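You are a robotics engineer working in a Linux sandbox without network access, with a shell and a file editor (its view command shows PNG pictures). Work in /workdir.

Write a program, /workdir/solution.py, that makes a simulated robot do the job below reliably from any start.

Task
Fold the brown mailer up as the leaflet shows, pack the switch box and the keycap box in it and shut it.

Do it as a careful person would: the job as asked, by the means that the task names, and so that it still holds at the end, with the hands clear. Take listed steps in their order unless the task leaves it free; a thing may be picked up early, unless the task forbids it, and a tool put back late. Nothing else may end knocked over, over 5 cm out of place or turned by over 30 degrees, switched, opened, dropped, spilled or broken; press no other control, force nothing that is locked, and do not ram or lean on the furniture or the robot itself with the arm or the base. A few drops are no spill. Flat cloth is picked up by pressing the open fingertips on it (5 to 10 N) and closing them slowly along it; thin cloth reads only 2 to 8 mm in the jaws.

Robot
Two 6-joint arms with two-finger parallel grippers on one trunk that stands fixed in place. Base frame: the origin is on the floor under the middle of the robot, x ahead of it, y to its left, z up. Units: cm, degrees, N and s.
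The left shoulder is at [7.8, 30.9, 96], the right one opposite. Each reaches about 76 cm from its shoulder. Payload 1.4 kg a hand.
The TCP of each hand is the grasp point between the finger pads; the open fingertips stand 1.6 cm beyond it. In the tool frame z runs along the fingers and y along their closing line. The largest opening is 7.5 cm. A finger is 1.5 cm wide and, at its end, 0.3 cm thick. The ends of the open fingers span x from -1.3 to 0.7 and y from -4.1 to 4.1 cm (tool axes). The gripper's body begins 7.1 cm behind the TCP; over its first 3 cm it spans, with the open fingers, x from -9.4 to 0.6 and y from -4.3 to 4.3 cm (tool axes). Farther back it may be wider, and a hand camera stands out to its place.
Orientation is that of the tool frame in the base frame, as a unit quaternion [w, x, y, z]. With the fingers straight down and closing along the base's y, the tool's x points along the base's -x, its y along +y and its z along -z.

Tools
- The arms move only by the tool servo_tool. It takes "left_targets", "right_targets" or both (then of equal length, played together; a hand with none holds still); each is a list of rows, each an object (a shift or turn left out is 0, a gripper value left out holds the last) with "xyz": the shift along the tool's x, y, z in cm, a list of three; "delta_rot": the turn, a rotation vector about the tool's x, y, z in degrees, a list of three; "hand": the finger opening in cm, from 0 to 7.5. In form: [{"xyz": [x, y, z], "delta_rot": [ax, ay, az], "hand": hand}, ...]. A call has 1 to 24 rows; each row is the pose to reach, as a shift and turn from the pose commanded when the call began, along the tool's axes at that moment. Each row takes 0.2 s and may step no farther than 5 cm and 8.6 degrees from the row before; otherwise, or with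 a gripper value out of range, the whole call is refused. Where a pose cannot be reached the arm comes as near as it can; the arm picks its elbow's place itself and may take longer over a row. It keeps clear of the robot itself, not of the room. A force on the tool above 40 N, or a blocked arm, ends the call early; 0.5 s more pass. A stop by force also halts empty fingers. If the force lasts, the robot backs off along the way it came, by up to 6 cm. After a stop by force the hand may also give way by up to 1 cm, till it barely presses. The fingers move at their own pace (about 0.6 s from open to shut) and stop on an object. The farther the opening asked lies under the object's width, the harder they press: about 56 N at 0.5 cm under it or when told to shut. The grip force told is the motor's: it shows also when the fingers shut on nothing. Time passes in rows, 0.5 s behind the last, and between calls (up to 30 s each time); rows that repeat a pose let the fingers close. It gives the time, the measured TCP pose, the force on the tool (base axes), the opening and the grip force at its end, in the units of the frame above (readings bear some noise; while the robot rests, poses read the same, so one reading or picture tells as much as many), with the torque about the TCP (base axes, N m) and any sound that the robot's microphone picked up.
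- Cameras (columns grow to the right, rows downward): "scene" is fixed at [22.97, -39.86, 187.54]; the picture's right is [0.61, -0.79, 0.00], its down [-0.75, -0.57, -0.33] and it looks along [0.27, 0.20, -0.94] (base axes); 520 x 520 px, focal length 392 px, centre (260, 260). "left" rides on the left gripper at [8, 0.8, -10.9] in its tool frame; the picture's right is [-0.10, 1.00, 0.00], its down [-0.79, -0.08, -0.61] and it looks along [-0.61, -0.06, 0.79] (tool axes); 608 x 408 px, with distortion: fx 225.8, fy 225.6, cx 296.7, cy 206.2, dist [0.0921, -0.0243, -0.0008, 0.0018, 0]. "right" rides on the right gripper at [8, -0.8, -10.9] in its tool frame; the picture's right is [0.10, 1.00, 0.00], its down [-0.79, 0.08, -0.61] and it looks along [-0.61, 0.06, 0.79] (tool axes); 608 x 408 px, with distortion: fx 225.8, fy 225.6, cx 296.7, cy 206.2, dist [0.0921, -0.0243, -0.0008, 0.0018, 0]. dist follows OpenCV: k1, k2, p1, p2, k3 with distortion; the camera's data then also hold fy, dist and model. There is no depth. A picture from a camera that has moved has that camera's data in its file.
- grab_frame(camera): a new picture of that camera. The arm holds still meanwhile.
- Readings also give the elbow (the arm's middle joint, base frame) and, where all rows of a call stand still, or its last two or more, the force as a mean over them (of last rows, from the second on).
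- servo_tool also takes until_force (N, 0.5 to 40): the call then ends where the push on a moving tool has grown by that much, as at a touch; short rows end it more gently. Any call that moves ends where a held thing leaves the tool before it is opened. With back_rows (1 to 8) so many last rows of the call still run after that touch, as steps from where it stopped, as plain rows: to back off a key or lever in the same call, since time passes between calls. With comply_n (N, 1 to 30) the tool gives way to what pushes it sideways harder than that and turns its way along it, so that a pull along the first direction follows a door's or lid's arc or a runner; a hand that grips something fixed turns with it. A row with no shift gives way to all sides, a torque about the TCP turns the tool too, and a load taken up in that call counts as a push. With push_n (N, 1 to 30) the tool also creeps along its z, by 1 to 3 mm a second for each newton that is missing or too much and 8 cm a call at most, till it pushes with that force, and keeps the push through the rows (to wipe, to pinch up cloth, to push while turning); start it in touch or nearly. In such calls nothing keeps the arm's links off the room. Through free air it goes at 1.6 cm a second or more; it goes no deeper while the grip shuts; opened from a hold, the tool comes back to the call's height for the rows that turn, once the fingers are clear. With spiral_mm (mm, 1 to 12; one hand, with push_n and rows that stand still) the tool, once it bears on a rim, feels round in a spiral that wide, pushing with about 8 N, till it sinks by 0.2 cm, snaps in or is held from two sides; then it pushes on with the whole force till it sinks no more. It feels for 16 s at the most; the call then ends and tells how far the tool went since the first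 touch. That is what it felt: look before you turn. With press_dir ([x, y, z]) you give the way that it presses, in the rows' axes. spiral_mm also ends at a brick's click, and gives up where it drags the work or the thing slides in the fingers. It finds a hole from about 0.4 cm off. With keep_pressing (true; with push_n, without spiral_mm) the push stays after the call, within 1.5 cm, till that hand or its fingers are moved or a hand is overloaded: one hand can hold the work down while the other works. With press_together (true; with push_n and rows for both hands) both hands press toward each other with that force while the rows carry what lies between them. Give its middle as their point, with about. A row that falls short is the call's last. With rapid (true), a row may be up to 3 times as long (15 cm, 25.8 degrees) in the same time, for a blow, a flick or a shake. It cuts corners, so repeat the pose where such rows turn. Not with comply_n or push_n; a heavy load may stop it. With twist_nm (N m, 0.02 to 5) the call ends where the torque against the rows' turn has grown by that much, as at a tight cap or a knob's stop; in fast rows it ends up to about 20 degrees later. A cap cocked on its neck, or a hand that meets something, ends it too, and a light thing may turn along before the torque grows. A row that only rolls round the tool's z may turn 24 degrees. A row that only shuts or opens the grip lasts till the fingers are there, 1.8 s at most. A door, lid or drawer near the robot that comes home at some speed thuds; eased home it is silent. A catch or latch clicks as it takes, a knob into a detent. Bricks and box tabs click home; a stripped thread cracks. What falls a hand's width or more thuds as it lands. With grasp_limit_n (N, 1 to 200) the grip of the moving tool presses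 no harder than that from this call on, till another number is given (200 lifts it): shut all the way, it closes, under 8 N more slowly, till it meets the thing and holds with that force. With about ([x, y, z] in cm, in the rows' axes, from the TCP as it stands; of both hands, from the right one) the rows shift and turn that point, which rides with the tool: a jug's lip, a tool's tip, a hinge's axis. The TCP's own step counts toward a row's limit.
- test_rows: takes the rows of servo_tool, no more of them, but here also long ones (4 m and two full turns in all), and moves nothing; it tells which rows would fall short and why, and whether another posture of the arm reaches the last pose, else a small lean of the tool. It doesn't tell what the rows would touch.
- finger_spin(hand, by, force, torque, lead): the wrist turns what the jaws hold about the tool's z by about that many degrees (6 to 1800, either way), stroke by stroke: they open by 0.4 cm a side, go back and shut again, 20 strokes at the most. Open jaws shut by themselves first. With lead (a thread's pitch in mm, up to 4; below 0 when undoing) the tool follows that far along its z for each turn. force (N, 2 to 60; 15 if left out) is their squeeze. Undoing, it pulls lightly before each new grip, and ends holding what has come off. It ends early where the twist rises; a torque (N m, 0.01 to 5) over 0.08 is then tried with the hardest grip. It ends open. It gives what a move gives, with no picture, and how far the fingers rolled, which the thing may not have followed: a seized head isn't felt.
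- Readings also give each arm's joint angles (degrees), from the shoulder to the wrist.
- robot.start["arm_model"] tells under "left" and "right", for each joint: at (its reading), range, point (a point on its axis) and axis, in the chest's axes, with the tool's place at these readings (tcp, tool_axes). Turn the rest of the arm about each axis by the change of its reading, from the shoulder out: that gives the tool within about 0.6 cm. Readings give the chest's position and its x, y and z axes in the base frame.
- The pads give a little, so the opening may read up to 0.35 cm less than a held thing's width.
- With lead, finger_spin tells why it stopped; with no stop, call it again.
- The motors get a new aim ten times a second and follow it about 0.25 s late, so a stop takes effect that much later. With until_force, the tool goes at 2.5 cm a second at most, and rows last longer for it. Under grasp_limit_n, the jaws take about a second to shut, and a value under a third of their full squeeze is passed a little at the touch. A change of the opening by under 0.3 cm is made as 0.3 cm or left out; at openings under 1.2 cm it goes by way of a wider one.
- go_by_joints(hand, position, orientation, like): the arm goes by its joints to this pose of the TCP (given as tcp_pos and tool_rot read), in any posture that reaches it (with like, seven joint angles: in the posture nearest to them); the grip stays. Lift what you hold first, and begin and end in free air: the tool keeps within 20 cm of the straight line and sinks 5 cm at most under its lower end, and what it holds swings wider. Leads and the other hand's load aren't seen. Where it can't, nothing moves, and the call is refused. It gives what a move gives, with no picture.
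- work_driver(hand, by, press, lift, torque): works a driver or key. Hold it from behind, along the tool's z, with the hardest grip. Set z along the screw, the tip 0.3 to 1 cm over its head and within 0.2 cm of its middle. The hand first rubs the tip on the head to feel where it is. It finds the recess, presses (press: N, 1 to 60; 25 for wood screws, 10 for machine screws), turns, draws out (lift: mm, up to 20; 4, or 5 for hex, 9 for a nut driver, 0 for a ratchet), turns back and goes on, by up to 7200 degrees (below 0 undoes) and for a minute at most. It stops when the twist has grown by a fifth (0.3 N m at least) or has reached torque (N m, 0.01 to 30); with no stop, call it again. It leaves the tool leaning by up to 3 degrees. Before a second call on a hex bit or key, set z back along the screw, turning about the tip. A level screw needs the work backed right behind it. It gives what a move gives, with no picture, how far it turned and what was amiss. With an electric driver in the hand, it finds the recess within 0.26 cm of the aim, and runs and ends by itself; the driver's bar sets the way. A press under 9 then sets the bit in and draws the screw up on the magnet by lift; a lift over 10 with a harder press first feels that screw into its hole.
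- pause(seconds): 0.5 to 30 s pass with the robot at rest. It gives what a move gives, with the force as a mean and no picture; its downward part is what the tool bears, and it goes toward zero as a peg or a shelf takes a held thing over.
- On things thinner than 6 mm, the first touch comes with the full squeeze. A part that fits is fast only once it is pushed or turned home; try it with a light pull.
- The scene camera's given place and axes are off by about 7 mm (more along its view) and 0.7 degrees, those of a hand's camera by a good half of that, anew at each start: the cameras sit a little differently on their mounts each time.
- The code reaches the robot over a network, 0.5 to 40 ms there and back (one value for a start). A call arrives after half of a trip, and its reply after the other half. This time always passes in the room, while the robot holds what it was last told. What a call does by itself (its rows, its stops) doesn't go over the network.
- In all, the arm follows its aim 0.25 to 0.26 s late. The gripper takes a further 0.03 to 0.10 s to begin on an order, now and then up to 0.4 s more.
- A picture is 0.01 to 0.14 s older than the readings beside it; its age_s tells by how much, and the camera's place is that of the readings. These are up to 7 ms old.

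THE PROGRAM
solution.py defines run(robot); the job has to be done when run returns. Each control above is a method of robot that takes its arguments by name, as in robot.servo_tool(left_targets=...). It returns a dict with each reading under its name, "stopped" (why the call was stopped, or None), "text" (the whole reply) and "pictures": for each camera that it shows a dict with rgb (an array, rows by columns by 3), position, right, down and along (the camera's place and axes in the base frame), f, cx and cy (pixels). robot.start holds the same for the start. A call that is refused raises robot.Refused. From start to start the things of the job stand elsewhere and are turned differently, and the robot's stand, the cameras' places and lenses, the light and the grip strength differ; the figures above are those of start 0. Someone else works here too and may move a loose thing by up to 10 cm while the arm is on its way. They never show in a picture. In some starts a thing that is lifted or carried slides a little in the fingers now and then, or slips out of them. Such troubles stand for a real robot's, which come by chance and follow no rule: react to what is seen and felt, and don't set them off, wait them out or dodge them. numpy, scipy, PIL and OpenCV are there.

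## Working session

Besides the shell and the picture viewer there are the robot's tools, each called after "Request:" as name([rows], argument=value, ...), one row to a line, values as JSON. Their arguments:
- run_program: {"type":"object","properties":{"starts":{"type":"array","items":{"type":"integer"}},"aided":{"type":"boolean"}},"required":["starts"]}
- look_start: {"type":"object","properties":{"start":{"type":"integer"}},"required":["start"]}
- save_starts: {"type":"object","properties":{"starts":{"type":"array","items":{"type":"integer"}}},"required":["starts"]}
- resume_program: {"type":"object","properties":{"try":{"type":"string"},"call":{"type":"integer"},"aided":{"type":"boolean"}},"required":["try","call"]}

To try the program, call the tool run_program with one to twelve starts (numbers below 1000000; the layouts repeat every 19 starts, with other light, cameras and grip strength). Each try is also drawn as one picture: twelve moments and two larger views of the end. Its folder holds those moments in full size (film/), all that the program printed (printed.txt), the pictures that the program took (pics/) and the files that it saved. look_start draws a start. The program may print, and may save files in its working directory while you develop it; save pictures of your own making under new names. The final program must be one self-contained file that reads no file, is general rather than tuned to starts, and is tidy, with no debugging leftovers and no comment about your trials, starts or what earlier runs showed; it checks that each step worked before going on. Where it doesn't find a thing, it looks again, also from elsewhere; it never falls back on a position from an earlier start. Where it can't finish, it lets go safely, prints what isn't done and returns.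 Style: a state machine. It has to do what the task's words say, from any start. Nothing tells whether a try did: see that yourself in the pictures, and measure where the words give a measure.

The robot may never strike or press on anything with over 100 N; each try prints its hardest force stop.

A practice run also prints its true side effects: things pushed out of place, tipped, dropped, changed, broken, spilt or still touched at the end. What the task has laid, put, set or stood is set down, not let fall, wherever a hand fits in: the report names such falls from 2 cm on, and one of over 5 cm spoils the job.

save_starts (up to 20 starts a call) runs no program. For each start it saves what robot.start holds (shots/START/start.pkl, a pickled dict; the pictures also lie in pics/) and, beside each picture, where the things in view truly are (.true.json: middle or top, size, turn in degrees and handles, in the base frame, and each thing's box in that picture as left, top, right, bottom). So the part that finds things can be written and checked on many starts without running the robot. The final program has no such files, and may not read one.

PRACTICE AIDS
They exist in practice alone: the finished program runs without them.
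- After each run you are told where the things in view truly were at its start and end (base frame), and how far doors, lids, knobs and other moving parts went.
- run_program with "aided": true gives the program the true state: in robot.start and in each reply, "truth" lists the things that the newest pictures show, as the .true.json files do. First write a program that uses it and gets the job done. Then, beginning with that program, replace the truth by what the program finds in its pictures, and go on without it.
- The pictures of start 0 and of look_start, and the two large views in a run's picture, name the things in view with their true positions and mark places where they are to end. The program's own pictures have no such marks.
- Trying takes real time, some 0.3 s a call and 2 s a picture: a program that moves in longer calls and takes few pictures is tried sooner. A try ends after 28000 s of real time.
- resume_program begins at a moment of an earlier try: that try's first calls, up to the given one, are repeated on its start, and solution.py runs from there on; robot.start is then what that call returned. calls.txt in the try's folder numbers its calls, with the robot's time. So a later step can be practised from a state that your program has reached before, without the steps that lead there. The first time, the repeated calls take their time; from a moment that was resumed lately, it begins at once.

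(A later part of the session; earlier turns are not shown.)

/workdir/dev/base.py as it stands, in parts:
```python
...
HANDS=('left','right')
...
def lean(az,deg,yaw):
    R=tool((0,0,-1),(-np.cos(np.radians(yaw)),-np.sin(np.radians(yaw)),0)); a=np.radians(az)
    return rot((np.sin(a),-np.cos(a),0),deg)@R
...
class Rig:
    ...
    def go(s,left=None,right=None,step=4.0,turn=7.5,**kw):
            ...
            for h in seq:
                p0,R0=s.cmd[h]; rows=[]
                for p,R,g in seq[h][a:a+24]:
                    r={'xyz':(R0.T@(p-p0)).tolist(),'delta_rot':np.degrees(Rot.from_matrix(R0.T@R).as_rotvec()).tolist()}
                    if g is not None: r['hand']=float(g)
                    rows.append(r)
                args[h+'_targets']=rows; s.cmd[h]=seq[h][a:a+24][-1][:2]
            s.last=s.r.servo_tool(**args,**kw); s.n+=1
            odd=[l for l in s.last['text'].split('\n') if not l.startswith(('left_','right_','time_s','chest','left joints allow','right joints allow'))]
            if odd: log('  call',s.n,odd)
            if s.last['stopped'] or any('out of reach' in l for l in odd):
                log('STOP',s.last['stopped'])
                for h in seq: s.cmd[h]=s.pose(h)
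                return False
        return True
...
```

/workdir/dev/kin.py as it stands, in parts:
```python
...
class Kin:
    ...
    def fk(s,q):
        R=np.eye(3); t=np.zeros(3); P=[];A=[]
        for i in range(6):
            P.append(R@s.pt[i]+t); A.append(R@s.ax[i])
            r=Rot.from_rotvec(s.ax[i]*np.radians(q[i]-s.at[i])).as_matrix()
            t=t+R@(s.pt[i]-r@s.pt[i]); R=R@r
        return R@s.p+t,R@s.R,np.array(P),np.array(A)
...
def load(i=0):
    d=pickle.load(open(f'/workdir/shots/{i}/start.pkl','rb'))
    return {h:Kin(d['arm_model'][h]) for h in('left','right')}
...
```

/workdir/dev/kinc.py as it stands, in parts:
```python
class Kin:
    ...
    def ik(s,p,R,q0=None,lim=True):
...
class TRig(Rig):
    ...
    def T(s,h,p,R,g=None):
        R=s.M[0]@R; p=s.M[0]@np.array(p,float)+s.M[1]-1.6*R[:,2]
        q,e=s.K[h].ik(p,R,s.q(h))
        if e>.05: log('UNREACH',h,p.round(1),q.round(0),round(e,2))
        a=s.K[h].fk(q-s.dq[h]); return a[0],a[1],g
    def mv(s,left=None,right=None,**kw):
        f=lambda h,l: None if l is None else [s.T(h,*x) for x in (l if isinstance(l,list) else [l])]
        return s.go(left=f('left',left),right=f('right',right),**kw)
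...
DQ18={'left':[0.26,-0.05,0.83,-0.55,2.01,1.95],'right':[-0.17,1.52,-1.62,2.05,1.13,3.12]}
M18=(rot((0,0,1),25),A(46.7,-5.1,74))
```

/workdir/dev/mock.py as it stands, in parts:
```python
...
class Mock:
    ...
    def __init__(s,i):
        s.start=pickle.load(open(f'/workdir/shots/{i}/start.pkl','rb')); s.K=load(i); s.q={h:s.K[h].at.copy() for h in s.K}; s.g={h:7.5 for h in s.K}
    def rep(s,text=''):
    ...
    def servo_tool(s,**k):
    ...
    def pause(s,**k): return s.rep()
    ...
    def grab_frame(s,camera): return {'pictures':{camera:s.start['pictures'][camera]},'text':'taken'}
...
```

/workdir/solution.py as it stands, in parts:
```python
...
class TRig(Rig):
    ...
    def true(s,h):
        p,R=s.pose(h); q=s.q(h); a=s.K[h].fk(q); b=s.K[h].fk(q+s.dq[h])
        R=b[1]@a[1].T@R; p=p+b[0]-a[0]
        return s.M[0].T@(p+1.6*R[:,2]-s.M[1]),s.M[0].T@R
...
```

```bash
cd /workdir; dev/see 6
```

```text
  call 3 ['stops so far: 1, the hardest at 40 N', 'stopped in row 6 (right hand): the force on the tool passed its limit at 40 N (the readings are from after the stop); the commanded pose is now the measured one']
STOP stopped in row 6 (right hand): the force on the tool passed its limit at 40 N (the readings are from after the stop); the commanded pose is now the measured one
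R #3 l:[2.55 4.37 0.47] e[0. 0. 0.] F[ 2. -3. -1.] r:[-11.52  -3.94  -0.05] e[0. 0. 0.] F[ 0. -1.  0.] M47.2,-5.5,74.1 -65 t0 
  call 5 ['stops so far: 1, the hardest at 40 N']
L #5 l:[2.4  4.16 0.35] e[ 1.4 -1.1  2.3] F[ 3. -0.  7.] r:[-11.52  -3.94  -0.06] e[ 0.  0. -0.] F[ 1. -0. -0.] M47.3,-5.6,74.1 -65 t0 
  call 6 ['stops so far: 1, the hardest at 40 N']
L #6 l:[2.31 4.16 0.38] e[ 2.2 -1.1  2.3] F[ 4. -0.  6.] r:[-11.52  -3.94  -0.06] e[ 0.  0. -0.] F[-0. -0.  0.] M47.3,-5.6,74.1 -65 t0 
  call 7 ['stops so far: 1, the hardest at 40 N']
L #7 l:[1.78 3.86 0.44] e[ 2.7 -1.3  2.4] F[ 5. -2.  2.] r:[-11.53  -3.93  -0.06] e[-0.  0. -0.] F[-0. -0.  0.] M47.1,-6.1,74.1 -65 t0 
  call 8 ['stops so far: 1, the hardest at 40 N']
L #8 l:[0.95 3.61 0.44] e[ 2.8 -1.6  2.4] F[ 4. -0.  4.] r:[-11.68  -3.92  -0.11] e[-0.1  0.  -0.1] F[ 0. -1.  0.] M46.8,-6.5,74.1 -64 t0 
  call 10 ['stops so far: 1, the hardest at 40 N']
R #10 l:[0.89 3.59 0.42] e[ 2.8 -1.6  2.3] F[ 4. -1.  3.] r:[-11.74  -3.88  -0.26] e[-0.4  0.1  0.7] F[-7. -2. 10.] M46.8,-6.5,74.1 -64 t0 
  call 11 ['stops so far: 1, the hardest at 40 N']
R #11 l:[0.88 3.59 0.42] e[ 2.8 -1.6  2.3] F[ 4. -1.  4.] r:[-11.76  -3.89  -0.2 ] e[-0.7  0.1  0.3] F[-5. -1.  3.] M46.8,-6.5,74.1 -64 t0 
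  call 12 ['stops so far: 1, the hardest at 40 N']
R #12 l:[0.86 3.59 0.42] e[ 2.7 -1.6  2.3] F[ 4. -1.  4.] r:[-11.75  -3.89  -0.17] e[-0.7  0.1 -0.2] F[-3. -1.  1.] M46.8,-6.5,74.1 -64 t0 
  call 13 ['stops so far: 1, the hardest at 40 N']
R #13 l:[0.86 3.59 0.42] e[ 2.7 -1.6  2.3] F[ 4. -1.  5.] r:[-11.87  -3.87  -0.11] e[-0.8  0.1 -0.6] F[-1. -0. -4.] M46.8,-6.5,74.1 -64 t0 
  call 15 ['stops so far: 1, the hardest at 40 N']
R #15 l:[0.85 3.58 0.42] e[ 2.7 -1.6  2.3] F[ 5. -3.  3.] r:[-11.91  -3.88   0.23] e[-0.9  0.1 -0.8] F[ 0. -1. -2.] M46.8,-6.5,74.1 -64 t0 
  call 17 ['stops so far: 1, the hardest at 40 N']
R #17 l:[0.84 3.58 0.42] e[ 2.7 -1.6  2.3] F[ 4. -2.  3.] r:[-11.89  -3.86   0.7 ] e[-0.8  0.1 -0.8] F[-0. -0. -2.] M46.8,-6.5,74.1 -64 t0 
  call 18 ['stops so far: 1, the hardest at 40 N']
R #18 l:[0.84 3.58 0.42] e[ 2.7 -1.6  2.3] F[ 4. -1.  5.] r:[-11.94  -3.89   1.11] e[-0.9  0.1 -0.9] F[ 0. -0. -3.] M46.7,-6.5,74.1 -63 t0 
 #20 l:[0.84 3.58 0.42] e[ 2.7 -1.6  2.3] F[ 4. -1.  5.] r:[-11.94  -3.89   1.11] e[-0.9  0.1 -0.9] F[ 0. -0. -3.] M46.7,-6.5,74.1 -63 t0 
```

View /workdir/tmp/a.png

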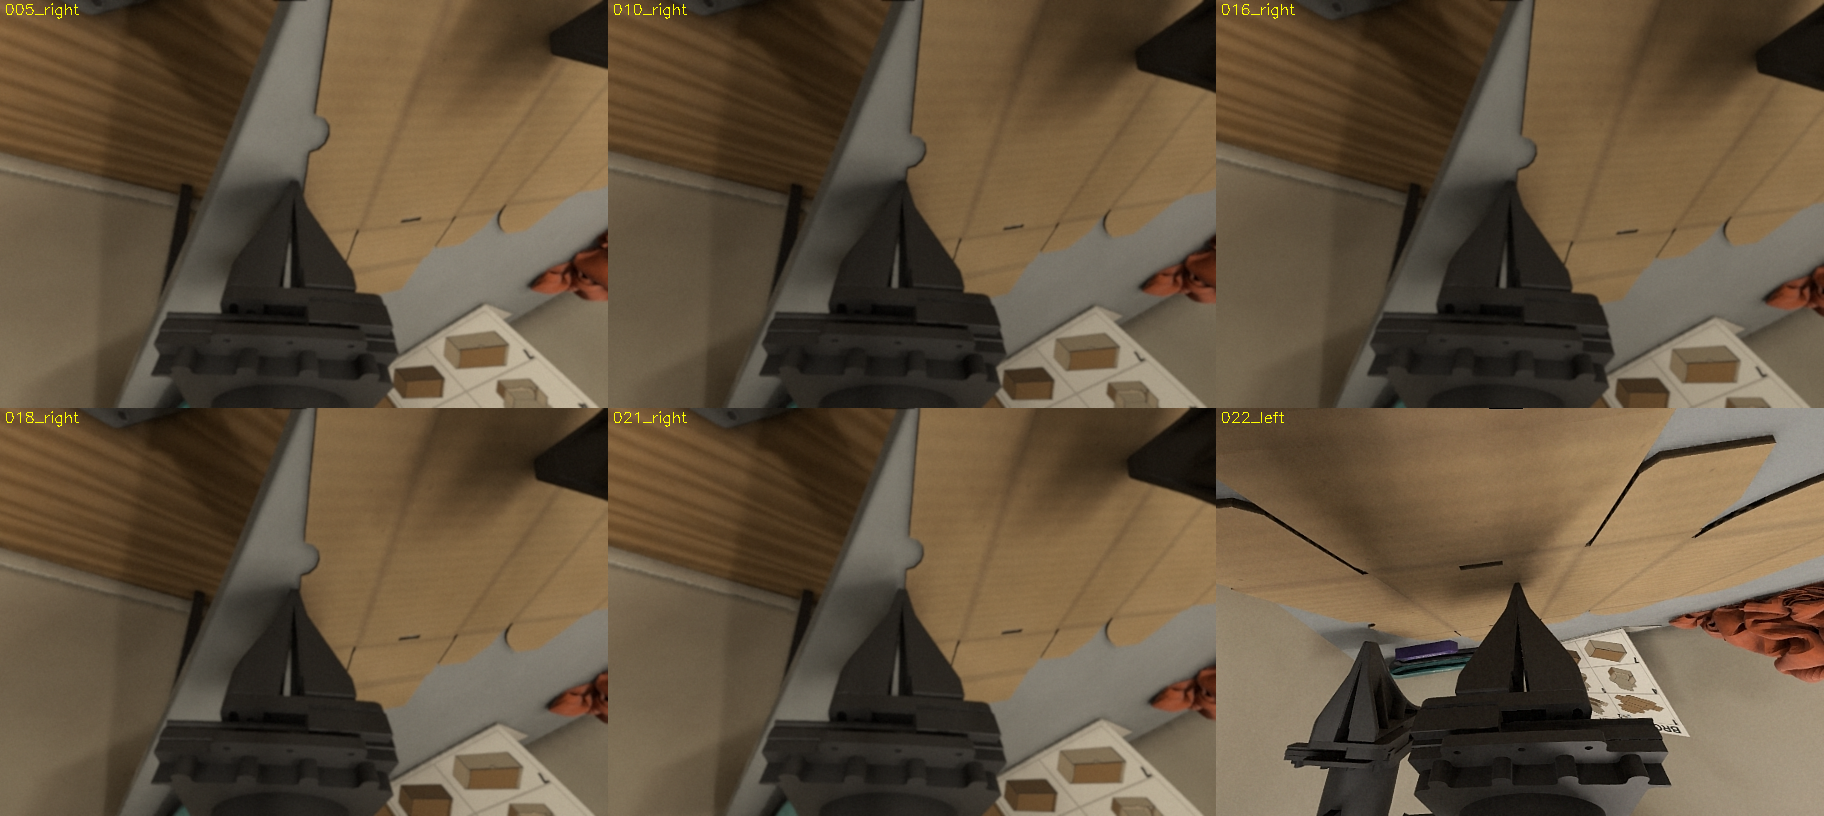

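```bash
cd /workdir; cat > tmp/t.py <<'E'
import pickle,cv2,sys
sys.path.insert(0,'dev')
from kin import *
np.set_printoptions(suppress=True,linewidth=170,precision=2)
K=load(18); E=[];T=[]
for k in range(24):
    d=pickle.load(open(f'runs/003_start18/p{k:02d}.pkl','rb')); h=d['cam']; r=d['read']
    q=r[h+'_tool_rot']; R=Rot.from_quat(q[1:]+q[:1]).as_matrix(); p=np.array(r[h+'_tcp_pos'])
    Q=np.array(r[h+'_joint angles'])[[0,1,3,4,5,6]]
    pp,RR,P,A=K[h].fk(Q); J=np.vstack([np.cross(A,pp-P).T/100,A.T])
    e=np.linalg.solve(J,np.r_[(d['cmd'][h][0]-p)/100,Rot.from_matrix(d['cmd'][h][1]@R.T).as_rotvec()])
    tau=-J.T@np.r_[r[h+'_ft_force'],r[h+'_torque']]
    print(k,h[0],np.degrees(e),tau); E.append(e);T.append(tau)
E=np.array(E);T=np.array(T)
for i in range(6):
    for s in(slice(4,12),slice(12,24)): print(i,np.polyfit(E[s,i],T[s,i],1),np.corrcoef(E[s,i],T[s,i])[0,1].round(2),end=' | ')
    print()
E
python3 tmp/t.py
```

```text
0 l [ 0.03  1.45 -2.19  1.78  0.13  0.21] [ 0.53 -0.36 -1.75 -1.52 -0.11  0.15]
1 l [ 0.09  0.94 -0.71  0.48  0.31  0.33] [ 0.34 -0.3  -1.27 -0.99 -0.17  0.03]
2 l [-0.06  0.87 -0.31  0.16  0.2   0.09] [-0.29  1.15  0.54  0.02  0.07  0.04]
3 l [-0.  0.  0.  0.  0. -0.] [ 0.32 -0.62 -1.15 -1.5  -0.12  0.07]
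4 l [-0.31 -1.59  0.78 -1.33  0.21  0.36] [ 0.68 -0.12  1.93  1.19 -0.37 -0.09]
5 l [ 0.35 -1.64  0.85 -1.39  0.56 -0.89] [-0.29 -0.08  0.58  0.34  0.22  0.01]
6 l [-0.21  0.05 -0.08 -0.18 -0.07 -0.21] [ 0.07 -1.46 -3.13 -2.61 -0.02 -0.48]
7 l [-0.35 -2.04  1.1  -1.28 -0.19 -0.12] [ 0.52  0.96  2.78  2.46 -0.16 -0.36]
8 l [-0.21 -1.83  0.92 -1.2  -0.6  -0.86] [-0.56  0.16  1.47  1.16  0.11 -0.13]
9 l [-0.31 -1.25  0.61 -0.25 -0.48  0.11] [-0.53  0.89  2.98  2.26  0.2  -0.07]
10 l [ 0.47 -0.92  1.67 -2.24  0.26 -0.54] [ 0.76 -1.01 -2.72 -1.98 -0.2  -0.  ]
11 l [ 0.45 -0.9   1.69 -2.27  0.25 -0.55] [-0.11 -0.51 -1.42 -1.05  0.03 -0.03]
12 r [-0.07  0.78 -0.61 -0.36 -0.42 -0.61] [-0.24  0.14  0.28  0.13  0.05 -0.13]
13 r [-0.01  1.13 -1.    0.58 -0.17 -0.31] [-0.02  0.86  0.56  0.09 -0.02 -0.05]
14 r [-0.12  0.96 -0.53  0.04 -0.28 -0.38] [ 0.24  0.99  0.79  0.25 -0.11 -0.04]
15 r [ 0.31  2.76 -4.97  3.32  0.46 -0.05] [ 0.12 -1.65 -2.59 -2.08  0.02 -0.08]
16 r [-0.38 -1.07  0.33 -0.21 -0.14 -0.39] [-0.43 -0.73  1.24  0.74  0.3   0.1 ]
17 r [-0.09 -0.16  0.37 -0.51 -0.3   0.75] [-0.13 -0.25  0.98  0.59 -0.18 -0.03]
18 r [ 0.22  0.92 -0.87  0.59  0.44  0.22] [-0.55 -1.5  -2.82 -1.85  0.09  0.37]
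19 r [ 0.18 -1.14  0.46 -0.37  0.23 -0.31] [-0.46  0.32  1.31  1.01  0.22  0.07]
20 r [-0.28  0.64  0.08  0.01  0.24  0.5 ] [-0.32  1.75  1.36  0.51  0.09  0.07]
21 r [-0.49 -0.88  0.02  0.75  0.29 -0.35] [-0.24  0.31  0.78  0.54  0.19 -0.11]
22 r [ 0.42  1.4  -1.15 -0.53 -0.25 -0.07] [-0.21  0.47 -0.93 -0.79  0.07 -0.07]
23 r [ 0.44  1.44 -1.22 -0.44 -0.12 -0.07] [ 0.1   0.15 -0.97 -0.72 -0.06 -0.01]
0 [5.82 0.07] 0.07 | 0 [ 9.63 -0.18] 0.21 | 
1 [-58.43  -1.44] -0.81 | 1 [-8.38  0.15] -0.17 | 
2 [-19.73   0.63] -0.08 | 2 [43.7   0.57] 0.75 | 
3 [32.5   0.94] 0.23 | 3 [-33.13   0.01] -0.61 | 
4 [-6.98 -0.02] -0.23 | 4 [10.31  0.06] 0.4 | 
5 [-6.78 -0.18] -0.3 | 5 [6.32 0.02] 0.33 | 
```

```bash
cd /workdir; sed -i "s/'right joints allow'))/'right joints allow','stops so far'))/" dev/base.py; cat > dev/e1.py <<'E'
def run(robot):
    g=TRig(robot,DQ18,M18); D=[]
    def rec(tag):
        D.append((tag,dict(g.cmd),{k:v for k,v in g.last.items() if k not in('pictures','text','truth')}))
    rec('start')
    g.go(left=g.cmd['left'],right=g.cmd['right']); rec('still')
    rng=np.random.default_rng(0)
    for (pl,RL,pr,RR) in [((2,12,10),lean(-70,35,-70),(-8,-8,10),lean(10,15,-60)),((8,10,14),lean(-40,50,20),(0,-12,8),lean(10,45,10))]:
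        g.mv(left=(pl,RL,0),right=(pr,RR,0)); rec('go')
        g.last=robot.pause(seconds=2); rec('wait')
        g.last=robot.pause(seconds=5); rec('wait')
        q0={h:g.K[h].ik(*g.cmd[h],g.q(h))[0] for h in HANDS}
        sg=np.array([1,1,-1,1,1,1])
        for s in [1,2,3,2.7,2.4,2.1,1.8,1.5,1.2,.9,.6,.3,0,-1,-2,-1.7,-1.4,-1.1,-.8,-.5,0,.5,1,2]:
            g.go(**{h:g.K[h].fk(q0[h]+s*sg)[:2] for h in HANDS}); rec('sweep')
        for k in range(14):
            g.go(**{h:g.K[h].fk(q0[h]+rng.uniform(-4,4,6))[:2] for h in HANDS},step=1.5); rec('rand')
    pickle.dump(D,open('D.pkl','wb'))
E
dev/mk e1
```

```text
(no output)
```

Request:
run_program(starts=[18])

```text
start 18: the program ran to its end; ended at 96 s after 83 calls; force stops 0; side effects: none; picture: runs/008_start18/film.png
truly, at the start (base frame, cm): brown mailer middle [46.7, -5.1, 74.1], turned -65.0 degrees; switch box middle [43.2, 23.0, 74.8], turned 169.0 degrees; brown mailer inside top [47.1, -4.9, 74.3], turned -65.0 degrees; keycap box middle [44.4, -28.8, 74.8], turned -149.0 degrees; screen spray middle [44.0, 45.6, 79.5], turned -90.0 degrees; air blower middle [43.5, 52.3, 79.8], turned -90.0 degrees; red lens brush middle [43.0, 58.8, 78.8], turned -90.0 degrees; putty pot middle [52.5, 48.3, 76.9], turned -90.0 degrees; folded teal t-shirt middle [56.4, -52.6, 76.9], turned -89.0 degrees; lens fluid bottle middle [53.0, 55.3, 77.4], turned -90.0 degrees; folded black t-shirt middle [58.1, -52.1, 74.9], turned -91.0 degrees; cleaning caddy middle [53.3, 52.8, 75.2], turned -90.0 degrees; brown mailer left inner wall middle [39.2, 11.3, 74.1], turned to -0.0 degrees (shut 90.0, open 0.0); brown mailer left wall top middle [40.5, 8.5, 74.1], turned to -0.0 degrees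 (shut 90.0, open 0.0); brown mailer right front ear middle [44.1, -18.2, 74.1], turned to -0.0 degrees (shut 90.0, open 0.0)
truly, at the end (base frame, cm): brown mailer middle [46.7, -5.1, 74.1], turned -65.0 degrees; switch box middle [43.2, 23.0, 74.8], turned 169.0 degrees; brown mailer inside top [47.1, -4.9, 74.3], turned -65.0 degrees; keycap box middle [44.4, -28.8, 74.8], turned -149.0 degrees; brown mailer right outer wall middle [51.7, -15.8, 74.1], turned to -0.0 degrees (shut 90.0, open 0.0); brown mailer right wall top middle [53.0, -18.7, 74.1], turned to -0.0 degrees (shut 90.0, open 0.0); brown mailer right back ear middle [58.4, -11.6, 74.1], turned to 0.0 degrees (shut 90.0, open 0.0); brown mailer right front ear middle [44.1, -18.2, 74.1], turned to -0.0 degrees (shut 90.0, open 0.0); brown mailer right inner wall middle [54.3, -21.6, 74.1], turned to -0.0 degrees (shut 90.0, open 0.0); brown mailer back wall middle [54.1, -1.7, 74.1], turned to -0.0 degrees (shut 90.0, open 0.0); brown mailer front wall middle [39.5, -8.5, 74.1], turned to 0.0 degrees (shut 90.0, open 0.0); brown mailer left back ear middle [49.4, 7.9, 74.1], turned to 0.0 degrees (shut 90.0, open 0.0); brown mailer left outer wall middle [41.8, 5.6, 74.1], turned to -0.0 degrees (shut 90.0, open 0.0); brown mailer left wall top middle [40.5, 8.5, 74.1], turned to -0.0 degrees (shut 90.0, open 0.0); brown mailer right lid wing middle [65.4, -7.3, 74.1], turned to 0.0 degrees (shut 90.0, open 0.0); brown mailer left lid wing middle [57.1, 10.5, 74.1], turned to 0.0 degrees (shut 90.0, open 0.0)
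truly, parts that move: brown mailer left inner wall turns from 90 (shut) to 0 (open) degrees: -0 at the start, -0 to -0 on the way, -0 at the end; brown mailer left wall top turns from 90 (shut) to 0 (open) degrees: -0 at the start, -0 to -0 on the way, -0 at the end; brown mailer right front ear turns from 90 (shut) to 0 (open) degrees: -0 at the start, -0 to -0 on the way, -0 at the end; brown mailer left outer wall turns from 90 (shut) to 0 (open) degrees: -0 at the start, -0 to -0 on the way, -0 at the end; brown mailer left back ear turns from 90 (shut) to 0 (open) degrees: 0 at the start, 0 to 0 on the way, 0 at the end; brown mailer front wall turns from 90 (shut) to 0 (open) degrees: 0 at the start, 0 to 0 on the way, 0 at the end; brown mailer right outer wall turns from 90 (shut) to 0 (open) degrees: -0 at the start, -0 to -0 on the way, -0 at the end; brown mailer left front ear turns from 90 (shut) to 0 (open) degrees: -0 at the start, -0 to -0 on the way, -0 at the end
```

```bash
cd /workdir; cat > tmp/t.py <<'E'
import pickle,cv2,sys,glob
sys.path.insert(0,'dev')
from kin import *
np.set_printoptions(suppress=True,linewidth=170,precision=2,floatmode='fixed',sign=' ')
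K=load(18); D=pickle.load(open(sorted(glob.glob('runs/*'))[-1]+'/D.pkl','rb'))
for n,(tag,cmd,r) in enumerate(D):
    o=f'{tag:6s}'
    for h in K:
        q=r[h+'_tool_rot']; R=Rot.from_quat(q[1:]+q[:1]).as_matrix(); p=np.array(r[h+'_tcp_pos'])
        Q=np.array(r[h+'_joint angles'])[[0,1,3,4,5,6]]
        qm=K[h].ik(p,R,Q)[0]; qc=K[h].ik(*cmd[h],Q)[0]
        o+=f' {qc-qm}'
    if n<34 or (n>42 and n<70 and n%2): print(o)
E
python3 tmp/t.py
```

```text
start  [ 0.00  0.00  0.00  0.00  0.00  0.00] [ 0.00  0.00  0.00  0.00  0.00  0.00]
still  [-0.07 -0.01  0.01 -0.00  0.00  0.05] [-0.04  0.07 -0.10  0.10 -0.09 -0.04]
go     [ 0.51  0.30 -0.01 -0.72 -0.49 -0.06] [ 0.28  0.56 -1.09 -0.21  0.49  0.64]
wait   [ 0.46  0.27  0.09 -0.76 -0.49 -0.06] [ 0.21  0.55 -1.05 -0.23  0.47  0.57]
wait   [ 0.38  0.27  0.03 -0.58 -0.56 -0.14] [ 0.18  0.50 -0.98 -0.11  0.23  0.45]
sweep  [ 0.52  0.47 -0.49  0.27  0.32  0.69] [ 0.22  1.02 -1.37  0.81  0.20  0.51]
sweep  [ 0.30  0.55 -0.29  0.04  0.38  0.53] [ 0.38  0.91 -1.32  0.85  0.68  0.46]
sweep  [ 0.30  0.71 -0.55  0.31  0.40  0.75] [ 0.29  0.97 -1.12  0.63  0.43  0.52]
sweep  [ 0.05  0.46 -0.32  0.02 -0.01  0.42] [ 0.05  0.60 -0.57  0.30  0.18  0.26]
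sweep  [-0.15  0.18  0.04 -0.35 -0.15  0.17] [-0.12  0.32 -0.28 -0.01 -0.10 -0.05]
sweep  [-0.30 -0.13  0.36 -0.55 -0.42 -0.11] [-0.29  0.08 -0.20  0.09 -0.41 -0.34]
sweep  [-0.49 -0.39  0.60 -0.63 -0.70 -0.32] [-0.16 -0.22 -0.13 -0.06 -0.31 -0.40]
sweep  [-0.47 -0.70  0.26 -0.12 -0.37 -0.34] [-0.24 -0.42 -0.38  0.12 -0.43 -0.25]
sweep  [-0.36 -0.84  0.36 -0.28 -0.21 -0.21] [-0.44 -0.75 -0.00 -0.23 -0.71 -0.45]
sweep  [-0.33 -1.05  0.58 -0.47 -0.36 -0.30] [-0.26 -0.99  0.33 -0.23 -0.60 -0.11]
sweep  [-0.51 -1.11  0.64 -0.50 -0.69 -0.23] [-0.44 -1.19  0.49 -0.43 -0.79 -0.45]
sweep  [-0.58 -1.10  0.79 -0.73 -0.77 -0.33] [-0.23 -0.77  0.15 -0.30 -0.47 -0.13]
sweep  [-0.32 -1.25  0.97 -0.86 -0.43 -0.13] [-0.23 -0.64 -0.25  0.11 -0.59 -0.32]
sweep  [-0.16 -0.96  0.61 -0.66 -0.35 -0.33] [-0.24 -0.94  0.31 -0.26 -0.55 -0.44]
sweep  [-0.48 -0.88  0.39 -0.44 -0.70 -0.40] [-0.46 -0.84  0.23 -0.16 -0.76 -0.43]
sweep  [-0.25 -0.58 -0.15  0.11 -0.44 -0.17] [-0.09 -0.61 -0.09  0.18 -0.29 -0.09]
sweep  [-0.01 -0.34 -0.29  0.19 -0.19  0.06] [ 0.06 -0.27 -0.40  0.54 -0.07  0.21]
sweep  [ 0.10 -0.02 -0.43  0.18  0.08  0.42] [ 0.17 -0.11 -0.56  0.51  0.26  0.46]
sweep  [ 0.31  0.28 -0.81  0.62  0.40  0.50] [ 0.29  0.23 -0.90  0.87  0.06  0.42]
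sweep  [ 0.12  0.66 -0.96  0.75  0.07  0.40] [ 0.53  0.46 -0.77  0.62  0.46  0.66]
sweep  [ 0.42  0.61 -0.84  0.76  0.55  0.54] [ 0.24  0.81 -0.94  0.74  0.21  0.27]
sweep  [ 0.19  0.54 -0.48  0.53  0.20  0.41] [ 0.38  0.89 -1.05  0.82  0.52  0.71]
sweep  [ 0.09  0.66 -0.54  0.40  0.04  0.32] [ 0.33  0.87 -1.21  1.07  0.46  0.57]
sweep  [ 0.22  0.65 -0.48  0.26  0.43  0.43] [ 0.03  0.88 -1.22  1.00  0.06  0.21]
rand   [-0.24 -0.99 -0.58 -0.63  0.67  0.67] [-0.37  0.48  0.06  0.37  0.20 -0.34]
rand   [ 0.32 -0.83  0.61  0.19  0.36 -0.27] [-0.09 -0.78 -0.25 -0.65 -0.32  0.63]
rand   [-0.43  0.49  0.50  0.17 -0.46  0.26] [ 0.20 -0.60 -0.22  1.00 -0.46 -0.40]
rand   [-0.44  0.70 -0.01 -0.70 -0.70 -0.54] [-0.26 -0.65 -0.18  0.86 -0.64  0.20]
rand   [-0.56  0.08 -0.26 -0.96  0.45 -0.51] [-0.25 -0.71 -0.15  0.21 -0.37 -0.41]
go     [-0.38 -0.24 -0.01  0.07  0.53  0.58] [-0.19  0.27  0.65 -0.27 -0.62 -0.30]
wait   [-0.32 -0.21  0.09 -0.08  0.53  0.51] [-0.07  0.25  0.51 -0.13 -0.43 -0.25]
sweep  [ 0.40  0.35 -0.44  0.69  0.73  0.51] [ 0.23  0.58 -0.74  0.73  0.04  0.52]
sweep  [ 0.14  0.21 -0.07  0.19  0.39  0.49] [-0.01  0.31 -0.40  0.68 -0.20  0.23]
sweep  [-0.21 -0.36  0.48 -0.33 -0.18 -0.10] [-0.32 -0.24  0.16  0.02 -0.59 -0.15]
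sweep  [-0.31 -0.93  0.87 -0.51 -0.44 -0.38] [-0.31 -0.81  0.43 -0.02 -0.46 -0.44]
sweep  [-0.28 -1.01  0.42 -0.16 -0.15 -0.35] [-0.16 -0.94  0.47 -0.41 -0.15 -0.19]
sweep  [-0.28 -1.07  0.90 -0.82 -0.31 -0.34] [-0.17 -0.86  0.41 -0.68 -0.26 -0.25]
sweep  [-0.30 -1.01  0.48 -0.35 -0.44 -0.47] [-0.37 -0.79 -0.16  0.13 -0.82 -0.38]
sweep  [-0.07 -0.74  0.21  0.01 -0.03  0.08] [-0.13 -0.47 -0.10  0.06 -0.31 -0.11]
sweep  [ 0.17 -0.13 -0.26  0.19 -0.03  0.36] [ 0.18  0.22 -0.84  0.51  0.11  0.42]
sweep  [ 0.26  0.38 -0.60  0.41  0.42  0.38] [ 0.34  0.66 -0.61  0.40  0.47  0.65]
sweep  [ 0.13  0.46 -0.70  0.74  0.32  0.70] [ 0.38  0.58 -0.85  0.74  0.33  0.50]
sweep  [ 0.21  1.02 -1.03  0.52  0.47  0.71] [ 0.36  0.81 -0.82  0.82  0.25  0.57]
```

```bash
cd /workdir; mkdir -p src; cat > src/a_motion.py <<'E'
import numpy as np
import cv2

HANDS = ("left", "right")
UP = np.array([0.0, 0.0, 1.0])
TIP = 1.4            # from the TCP to the fingertips, cm


# ---------------------------------------------------------------- geometry

def vec(*a):
    return np.array(a, float)


def unit(v):
    v = np.asarray(v, float)
    return v / np.linalg.norm(v)


def exp_rot(v):
    return cv2.Rodrigues(np.asarray(v, float))[0]


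def log_rot(R):
    w = 0.5 * vec(R[2, 1] - R[1, 2], R[0, 2] - R[2, 0], R[1, 0] - R[0, 1])
    s, c = np.linalg.norm(w), 0.5 * (np.trace(R) - 1)
    if s < 1e-5:
        return w if c > 0 else cv2.Rodrigues(R)[0].ravel()
    return w * np.arctan2(s, c) / s


def rot(axis, deg):
    return exp_rot(unit(axis) * np.radians(deg))


def square(R):
    u, _, vt = np.linalg.svd(R)
    return u @ vt


def quat_matrix(q):
    w, x, y, z = unit(q)
    return np.array([[1 - 2 * (y * y + z * z), 2 * (x * y - w * z), 2 * (x * z + w * y)],
                     [2 * (x * y + w * z), 1 - 2 * (x * x + z * z), 2 * (y * z - w * x)],
                     [2 * (x * z - w * y), 2 * (y * z + w * x), 1 - 2 * (x * x + y * y)]])


def heading(deg):
    return vec(np.cos(np.radians(deg)), np.sin(np.radians(deg)), 0)


def wrap(deg):
    return (deg + 180) % 360 - 180


def lean(toward, deg, yaw):
    """Tool axes: upright with the camera looking along yaw, then the fingers swung by deg toward a heading."""
    upright = np.column_stack([-heading(yaw), heading(yaw + 90), -UP])
    return rot(heading(toward - 90), deg) @ upright


class Aim:
    """A fingertip pose, with the jaw opening and the force that the tip is to exert."""

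    def __init__(self, p, R, grip=None, force=(0, 0, 0)):
        self.p, self.R, self.grip, self.force = np.array(p, float), R, grip, np.array(force, float)

    def toward(self, other, s):
        R = self.R @ exp_rot(s * log_rot(self.R.T @ other.R))
        return Aim(self.p + s * (other.p - self.p), R, other.grip, self.force + s * (other.force - self.force))

    def shifted(self, d, grip=None, force=(0, 0, 0)):
        return Aim(self.p + d, self.R, grip, force)


# ---------------------------------------------------------------- arms

class Blocked(Exception):
    """A move ended early."""


class Arm:
    """One arm: kinematics, calibration, and aims that make up for the joints' friction and softness."""

    PLAY = np.radians([0.32, 0.85, 0.6, 0.5, 0.42, 0.42])       # lag of a moving joint behind its aim
    STIFFNESS = vec(80, 80, 80, 10, 10, 10) * 100               # N cm / rad
    JOINTS = [0, 1, 3, 4, 5, 6]

    def __init__(self, name, start):
        model, k = start["arm_model"][name], self.JOINTS
        chest = np.array(start["chest position"], float)
        self.name = name
        self.home = np.radians(model["at"])[k]
        self.limits = np.radians(model["range"])[k]
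        self.points = np.array(model["point"])[k] + chest
        self.axes = np.array([unit(a) for a in np.array(model["axis"])[k]])
        self.R0 = square(np.array(model["tool_axes"]).T)
        self.p0 = np.array(model["tcp"]) + chest + TIP * self.R0[:, 2]
        self.offset = np.zeros(6)        # true joint angles less the read ones
        self.read(start)
        self.resync()

    def fk(self, q):
        """Fingertip place, tool axes and Jacobian."""
        R, t, points, axes = np.eye(3), np.zeros(3), np.empty((6, 3)), np.empty((6, 3))
        for i in range(6):
            points[i], axes[i] = R @ self.points[i] + t, R @ self.axes[i]
            r = exp_rot(self.axes[i] * (q[i] - self.home[i]))
            t, R = t + R @ (self.points[i] - r @ self.points[i]), R @ r
        p = R @ self.p0 + t
        return p, R @ self.R0, np.vstack([np.cross(axes, p - points).T, axes.T])

    def ik(self, p, R, q, margin=0.0):
        """Joint angles nearest to a pose, and what is left of the error; the tip's place goes before its axes."""
        weight = vec(1, 1, 1, 6, 6, 6)
        low, high = self.limits[:, 0] + margin, self.limits[:, 1] - margin
        low[2] += 3 * margin
        for _ in range(40):
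            here, axes, J = self.fk(q)
            e, J = weight * np.r_[p - here, log_rot(R @ axes.T)], weight[:, None] * J
            step = np.linalg.solve(J.T @ J + 0.3 * np.eye(6), J.T @ e)
            free = ~((q <= low) & (step < 0) | (q >= high) & (step > 0))
            if not free.all():
                J = J * free
                step = np.linalg.solve(J.T @ J + 0.3 * np.eye(6), J.T @ e)
            q = np.clip(q + step * min(1.0, 0.4 / (np.abs(step).max() + 1e-12)), low, high)
            if np.abs(step).max() < 1e-4:
                break
        return q, np.linalg.norm(e)

    def read(self, reply):
        n = self.name
        R = quat_matrix(reply[n + "_tool_rot"])
        self.reading = (np.array(reply[n + "_tcp_pos"], float), R)
        self.q = self.ik(self.reading[0] + TIP * R[:, 2], R, np.radians(reply[n + "_joint angles"])[self.JOINTS], -0.05)[0]
        self.gap = reply[n + "_finger_gap"]
        self.force = np.array(reply[n + "_ft_force"], float)

    def pose(self):
        """Where the fingertips truly are."""
        return Aim(*self.fk(self.q + self.offset)[:2])

    def resync(self):
        self.sent = self.reading
        self.goal, self.q_goal = self.pose(), self.q.copy()
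        self.lead, self.bias = np.zeros(6), np.zeros(6)

    def command(self, aim):
        """The TCP pose to send so that the fingertips get to aim."""
        q = self.ik(aim.p, aim.R, self.q_goal + self.offset, np.radians(5))[0] - self.offset
        self.lead = np.clip(self.lead + 6 * (q - self.q_goal), -self.PLAY, self.PLAY)
        self.goal, self.q_goal = aim, q
        load = self.fk(q)[2][:3].T @ aim.force / self.STIFFNESS
        p, R, _ = self.fk(np.clip(q + self.lead + self.bias + load, self.limits[:, 0] + 0.03, self.limits[:, 1] - 0.03))
        return p - TIP * R[:, 2], R

    def miss(self):
        return self.fk(self.q_goal + self.offset)[0] - self.pose().p

    def correct(self):
        """Lean each joint's aim toward what is left of its error."""
        e = self.q_goal - self.q
        off = np.abs(e) > np.radians(0.1)
        pulling = self.lead * np.sign(e) > 0.7 * self.PLAY
        self.bias = np.clip(self.bias + 0.8 * e * (off & pulling), -0.1, 0.1)
        self.lead = np.where(off, np.sign(e) * self.PLAY, self.lead)


class Rig:
    """Both arms, moved along paths of fingertip aims."""

    def __init__(self, robot):
        self.robot, self.reply = robot, robot.start
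        self.arms = {h: Arm(h, robot.start) for h in HANDS}

    def take(self, reply):
        self.reply = reply
        for arm in self.arms.values():
            arm.read(reply)

    def move(self, paths, speed=18.0, **options):
        """Play the hands' paths together, point by point; speed in cm/s."""
        paths = {h: p if isinstance(p, list) else [p] for h, p in paths.items()}
        rows = {h: [] for h in paths}
        for k in range(max(map(len, paths.values()))):
            legs = {h: (self.arms[h].goal, p[min(k, len(p) - 1)]) for h, p in paths.items()}
            count = max(max(np.linalg.norm(b.p - a.p) / (0.2 * speed), np.linalg.norm(log_rot(a.R.T @ b.R)) / 0.11,
                            np.linalg.norm(b.force - a.force) / 2.0, 1) for a, b in legs.values())
            count = int(np.ceil(count - 1e-6))
            for i in range(1, count + 1):
                for h, (a, b) in legs.items():
                    rows[h].append((*self.arms[h].command(a.toward(b, i / count)), b.grip))
        self.send(rows, options)

    def send(self, rows, options):
        rows = self.subdivide(rows)
        for first in range(0, len(next(iter(rows.values()))), 24):
            targets = {}
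            for h, line in rows.items():
                p0, R0 = self.arms[h].sent
                targets[h + "_targets"] = [
                    {"xyz": (R0.T @ (p - p0)).tolist(), "delta_rot": np.degrees(log_rot(R0.T @ R)).tolist(),
                     **({} if grip is None else {"hand": float(grip)})} for p, R, grip in line[first:first + 24]]
                self.arms[h].sent = line[first:first + 24][-1][:2]
            self.take(self.robot.servo_tool(**targets, **options))
            if self.reply["stopped"] or "out of reach" in self.reply["text"]:
                for h in rows:
                    self.arms[h].resync()
                raise Blocked(self.reply["stopped"] or
                              next(line for line in self.reply["text"].split("\n") if "out of reach" in line))

    def subdivide(self, rows):
        """Split the rows that step farther than the servo allows."""
        last = {h: Aim(*self.arms[h].sent) for h in rows}
        out = {h: [] for h in rows}
        for step in zip(*rows.values()):
            aims = {h: Aim(*row) for h, row in zip(rows, step)}
            count = int(1 + max(max(np.linalg.norm(a.p - last[h].p) / 4.7, np.linalg.norm(log_rot(last[h].R.T @ a.R)) / 0.14)
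                                for h, a in aims.items()))
            for h, a in aims.items():
                out[h] += [(b.p, b.R, b.grip) for b in (last[h].toward(a, (i + 1) / count) for i in range(count))]
            last = aims
        return out

    def settle(self, hands, within=0.15, tries=3):
        """Bring the hands onto their aims by what the readings tell."""
        for _ in range(tries):
            off = [self.arms[h] for h in hands if np.linalg.norm(self.arms[h].miss()) > within]
            if not off:
                return
            for arm in off:
                arm.correct()
            self.move({arm.name: arm.goal for arm in off})
E
cat > dev/xp.py <<'E'

import pickle
LOG=open('log.txt','w')
def log(*a): print(*a,file=LOG,flush=True)
np.set_printoptions(suppress=True,linewidth=200)
SHORT={'front wall':'F','back wall':'B','lid':'Lid','tuck flap':'T','left outer wall':'Lo','left wall top':'Lt','left inner wall':'Li','right outer wall':'Ro','right wall top':'Rt','right inner wall':'Ri','left front ear':'LFe','right front ear':'RFe','left back ear':'LBe','right back ear':'RBe','left lid wing':'Lw','right lid wing':'Rw'}
def tsum(tr):
    s=''
    for t in tr or []:
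        if t['name']=='brown mailer': s=f"M{t['centre'][0]},{t['centre'][1]},{t['centre'][2]} {t['yaw']+90:.0f} t{t['tilt']} "+s
        elif t['name'][13:] in SHORT and abs(t['now'])>.6: s+=f"{SHORT[t['name'][13:]]}={t['now']:.0f} "
    return s
class Spy:
    def __init__(s,r,n=0): s.r=r; s.n=n; s.start=r.start; s.Refused=r.Refused; s.truth=r.start.get('truth')
    def __getattr__(s,k):
        f=getattr(s.r,k)
        def g(**a):
            s.n+=1; r=f(**a); s.truth=r.get('truth') or s.truth
            odd=[l for l in r['text'].split('\n') if not l.startswith(('left_','right_','time_s','chest','left joints allow','right joints allow','stops so far','taken'))]
            if odd: log('  call',s.n,odd)
            return r
        return g
class X:
    """experiment helper working in the mailer's frame"""
    def __init__(s,robot,dq=None,state=None):
        s.spy=Spy(robot)
        if state:
            st=pickle.load(open(state,'rb')); s.g=Rig.__new__(Rig); s.g.robot=s.spy; s.g.arms=st['arms']; s.g.take(robot.start); s.spy.n=st['n']; s.M=st['M']
        else:
            s.g=Rig(s.spy)
            for h in HANDS: s.g.arms[h].offset=np.radians(dq[h]); s.g.arms[h].resync()
            s.frame()
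    def save(s,tag):
        pickle.dump({'arms':s.g.arms,'n':s.spy.n,'M':s.M},open(tag+'.st','wb')); log('SAVED',tag,'call',s.spy.n)
    def frame(s):
        for t in s.spy.truth or []:
            if t['name']=='brown mailer': s.M=(rot(UP,t['yaw']+90),vec(*t['centre'][:2],74))
    def W(s,a): return Aim(s.M[0]@a.p+s.M[1],s.M[0]@a.R,a.grip,s.M[0]@a.force)
    def mv(s,l=None,r=None,speed=18,settle='',**k):
        P={h:[s.W(a) for a in (p if isinstance(p,list) else [p])] for h,p in (('left',l),('right',r)) if p is not None}
        try: s.g.move(P,speed,**k)
        except Blocked: pass
        for h in P:
            a=s.g.arms[h]; p,R,_=a.fk(a.q_goal+a.offset); e=np.degrees(np.linalg.norm(log_rot(R.T@a.goal.R)))
            if e>3: log('UNREACH',h,round(e),np.degrees(a.q_goal).round())
        if settle: s.g.settle([h for h in HANDS if h[0] in settle])
    def st(s,tag='',hands='lr'):
        o=f'{tag} #{s.spy.n}'
        for h in HANDS:
            if h[0] in hands:
                a=s.g.arms[h]; o+=f" {h[0]}:{(s.M[0].T@(a.pose().p-s.M[1])).round(2)} e{(s.M[0].T@-a.miss()).round(1)} F{(s.M[0].T@a.force).round(0)}"
        log(o,tsum(s.spy.truth))
    def snap(s,*cams):
        for c in cams:
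            r=s.spy.grab_frame(camera={'l':'left','r':'right','s':'scene'}[c])
DQ18={'left':[0.26,-0.05,0.83,-0.55,2.01,1.95],'right':[-0.17,1.52,-1.62,2.05,1.13,3.12]}
E
cat > dev/mk <<'E'
#!/bin/bash
cd /workdir; cat src/a_motion.py dev/xp.py dev/$1.py > solution.py; [ -n "$2" ] || { python3 dev/mock.py 18 && grep -E "UNREACH|reach" tmp/mock/log.txt | head; }
E
python3 - <<'E'
s=open('/workdir/dev/mock.py').read()
s=s.replace("s.g={h:7.5 for h in s.K}","s.g={h:7.5 for h in s.K}; import json; s.start['truth']=json.load(open(f'/workdir/shots/{i}/pics/000_scene.true.json'))['things']")
open('/workdir/dev/mock.py','w').write(s)
E
cat > dev/e1.py <<'E'
def run(robot):
    x=X(robot,DQ18)
    RL=lean(-85,35,-85)
    RR=lean(0,12,-90); o=3.75*RR[:,1]*np.sign(RR[0,1])   # from the trailing finger's pad to the middle
    x.mv(l=Aim((0,20,12),RL,0),r=Aim(vec(-12,-8,12)+o,RR,7.5))
    x.mv(l=Aim((1,6,1.5),RL,0),r=Aim(vec(-11.7,-5,1.5)+o,RR),settle='lr'); x.st('a'); x.snap('r')
    x.mv(l=[Aim((1,6,.5),RL),Aim((1,6,.5),RL,None,(0,0,-10))],r=[Aim(vec(-11.7,-5,.1)+o,RR),Aim(vec(-11.7,-5,.1)+o,RR,None,(0,0,-1.5))],speed=2); x.st('b'); x.snap('r')
    x.save('a')
    x.mv(r=[Aim(vec(-10.9,-5,0)+o,RR,None,(1,0,-.5))],speed=1); x.st('c','r')
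    x.mv(r=[Aim(vec(-10.9,-5,0)+o,RR,None,(3,0,-.5))],speed=1); x.st('c','r'); x.snap('r')
    x.mv(r=[Aim(vec(-10.9,-5,0)+o,RR,None,(5,0,-.5))],speed=1); x.st('c','r')
    for z in [.2,.5,1,1.5,2]:
        x.mv(r=[Aim(vec(-10.9,-5,z)+o,RR,None,(5,0,.5))],speed=1); x.st('d','r')
        if z in(.5,1,2): x.snap('r')
    x.st()
E
dev/mk e1
```

```text
Traceback (most recent call last):
  File "/workdir/dev/mock.py", line 30, in <module>
    runpy.run_path('/workdir/solution.py')['run'](Mock(int(sys.argv[1])))
    ~~~~~~~~~~~~~~~~~~~~~~~~~~~~~~~~~~~~~~~~~~~~~^^^^^^^^^^^^^^^^^^^^^^^^
  File "/workdir/solution.py", line 297, in run
    x.save('a')
    ~~~~~~^^^^^
  File "/workdir/solution.py", line 267, in save
    pickle.dump({'arms':s.g.arms,'n':s.spy.n,'M':s.M},open(tag+'.st','wb')); log('SAVED',tag,'call',s.spy.n)
    ~~~~~~~~~~~^^^^^^^^^^^^^^^^^^^^^^^^^^^^^^^^^^^^^^^^^^^^^^^^^^^^^^^^^^^^
_pickle.PicklingError: Can't pickle <class '<run_path>.Arm'>: import of module '<run_path>' failed
```

Request:
run_program(starts=[18], aided=true)

```text
start 18: the program crashed; ended at 9 s after 8 calls; force stops 0; side effects: mailer is still touched; picture: runs/009_start18/film.png
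truly, at the start (base frame, cm): brown mailer middle [46.7, -5.1, 74.1], turned -65.0 degrees; switch box middle [43.2, 23.0, 74.8], turned 169.0 degrees; brown mailer inside top [47.1, -4.9, 74.3], turned -65.0 degrees; keycap box middle [44.4, -28.8, 74.8], turned -149.0 degrees; screen spray middle [44.0, 45.6, 79.5], turned -90.0 degrees; air blower middle [43.5, 52.3, 79.8], turned -90.0 degrees; red lens brush middle [43.0, 58.8, 78.8], turned -90.0 degrees; putty pot middle [52.5, 48.3, 76.9], turned -90.0 degrees; folded teal t-shirt middle [56.4, -52.6, 76.9], turned -89.0 degrees; lens fluid bottle middle [53.0, 55.3, 77.4], turned -90.0 degrees; folded black t-shirt middle [58.1, -52.1, 74.9], turned -91.0 degrees; cleaning caddy middle [53.3, 52.8, 75.2], turned -90.0 degrees; brown mailer left inner wall middle [39.2, 11.3, 74.1], turned to -0.0 degrees (shut 90.0, open 0.0); brown mailer left wall top middle [40.5, 8.5, 74.1], turned to -0.0 degrees (shut 90.0, open 0.0); brown mailer right front ear middle [44.1, -18.2, 74.1], turned to -0.0 degrees (shut 90.0, open 0.0)
truly, at the end (base frame, cm): brown mailer middle [46.8, -5.1, 74.1], turned -65.0 degrees; switch box middle [43.2, 23.0, 74.8], turned 169.0 degrees; brown mailer inside top [47.1, -5.0, 74.3], turned -65.0 degrees; keycap box middle [44.4, -28.8, 74.8], turned -149.0 degrees; brown mailer left outer wall middle [41.9, 5.5, 74.1], turned to 0.0 degrees (shut 90.0, open 0.0); brown mailer front wall middle [39.5, -8.5, 74.2], turned to 0.0 degrees (shut 90.0, open 0.0); brown mailer right front ear middle [44.1, -18.2, 74.2], turned to -0.0 degrees (shut 90.0, open 0.0); brown mailer left back ear middle [49.5, 7.9, 74.1], turned to 0.0 degrees (shut 90.0, open 0.0); brown mailer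 left wall top middle [40.5, 8.5, 74.1], turned to -0.0 degrees (shut 90.0, open 0.0); brown mailer left front ear middle [35.1, 1.3, 74.2], turned to 0.0 degrees (shut 90.0, open 0.0); brown mailer back wall middle [54.1, -1.8, 74.1], turned to 0.0 degrees (shut 90.0, open 0.0); brown mailer right outer wall middle [51.7, -15.8, 74.1], turned to -0.0 degrees (shut 90.0, open 0.0); brown mailer left inner wall middle [39.2, 11.3, 74.2], turned to -0.0 degrees (shut 90.0, open 0.0); brown mailer right wall top middle [53.1, -18.8, 74.2], turned to -0.0 degrees (shut 90.0, open 0.0); brown mailer left lid wing middle [57.2, 10.5, 74.2], turned to 0.0 degrees (shut 90.0, open 0.0); brown mailer right inner wall middle [54.4, -21.6, 74.2], turned to -0.0 degrees (shut 90.0, open 0.0)
truly, parts that move: brown mailer left inner wall turns from 90 (shut) to 0 (open) degrees: -0 at the start, -0 to -0 on the way, -0 at the end; brown mailer left wall top turns from 90 (shut) to 0 (open) degrees: -0 at the start, -0 to -0 on the way, -0 at the end; brown mailer right front ear turns from 90 (shut) to 0 (open) degrees: -0 at the start, -0 to -0 on the way, -0 at the end; brown mailer left outer wall turns from 90 (shut) to 0 (open) degrees: -0 at the start, -0 to -0 on the way, 0 at the end; brown mailer front wall turns from 90 (shut) to 0 (open) degrees: 0 at the start, 0 to 0 on the way, 0 at the end; brown mailer right outer wall turns from 90 (shut) to 0 (open) degrees: -0 at the start, -0 to -0 on the way, -0 at the end; brown mailer right wall top turns from 90 (shut) to 0 (open) degrees: -0 at the start, -0 to -0 on the way, -0 at the end; brown mailer left front ear turns from 90 (shut) to 0 (open) degrees: -0 at the start, -0 to -0 on the way, 0 at the end
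Traceback (most recent call last):
  File "solution.py", line 297, in run
    x.save('a')
    ~~~~~~^^^^^
  File "solution.py", line 267, in save
    pickle.dump({'arms':s.g.arms,'n':s.spy.n,'M':s.M},open(tag+'.st','wb')); log('SAVED',tag,'call',s.spy.n)
    ~~~~~~~~~~~^^^^^^^^^^^^^^^^^^^^^^^^^^^^^^^^^^^^^^^^^^^^^^^^^^^^^^^^^^^^
_pickle.PicklingError: Can't pickle <class '<run_path>.Arm'>: import of module '<run_path>' failed
```

```bash
cd /workdir; dev/see 6
```

```text
a #5 l:[1.   5.91 1.42] e[ 0.  -0.1 -0.1] F[ 0. -1. -0.] r:[-8.06 -5.02  2.24] e[-0. -0. -0.] F[ 0. -0. -3.] M46.7,-5.1,74.1 25 t0 
b #7 l:[0.82 6.25 0.28] e[-0.2  0.3 -0.2] F[-0.  1. 14.] r:[-8.4  -4.94  0.67] e[-0.4  0.1 -0.2] F[-1. -1.  5.] M46.8,-5.1,74.1 25 t0 
```

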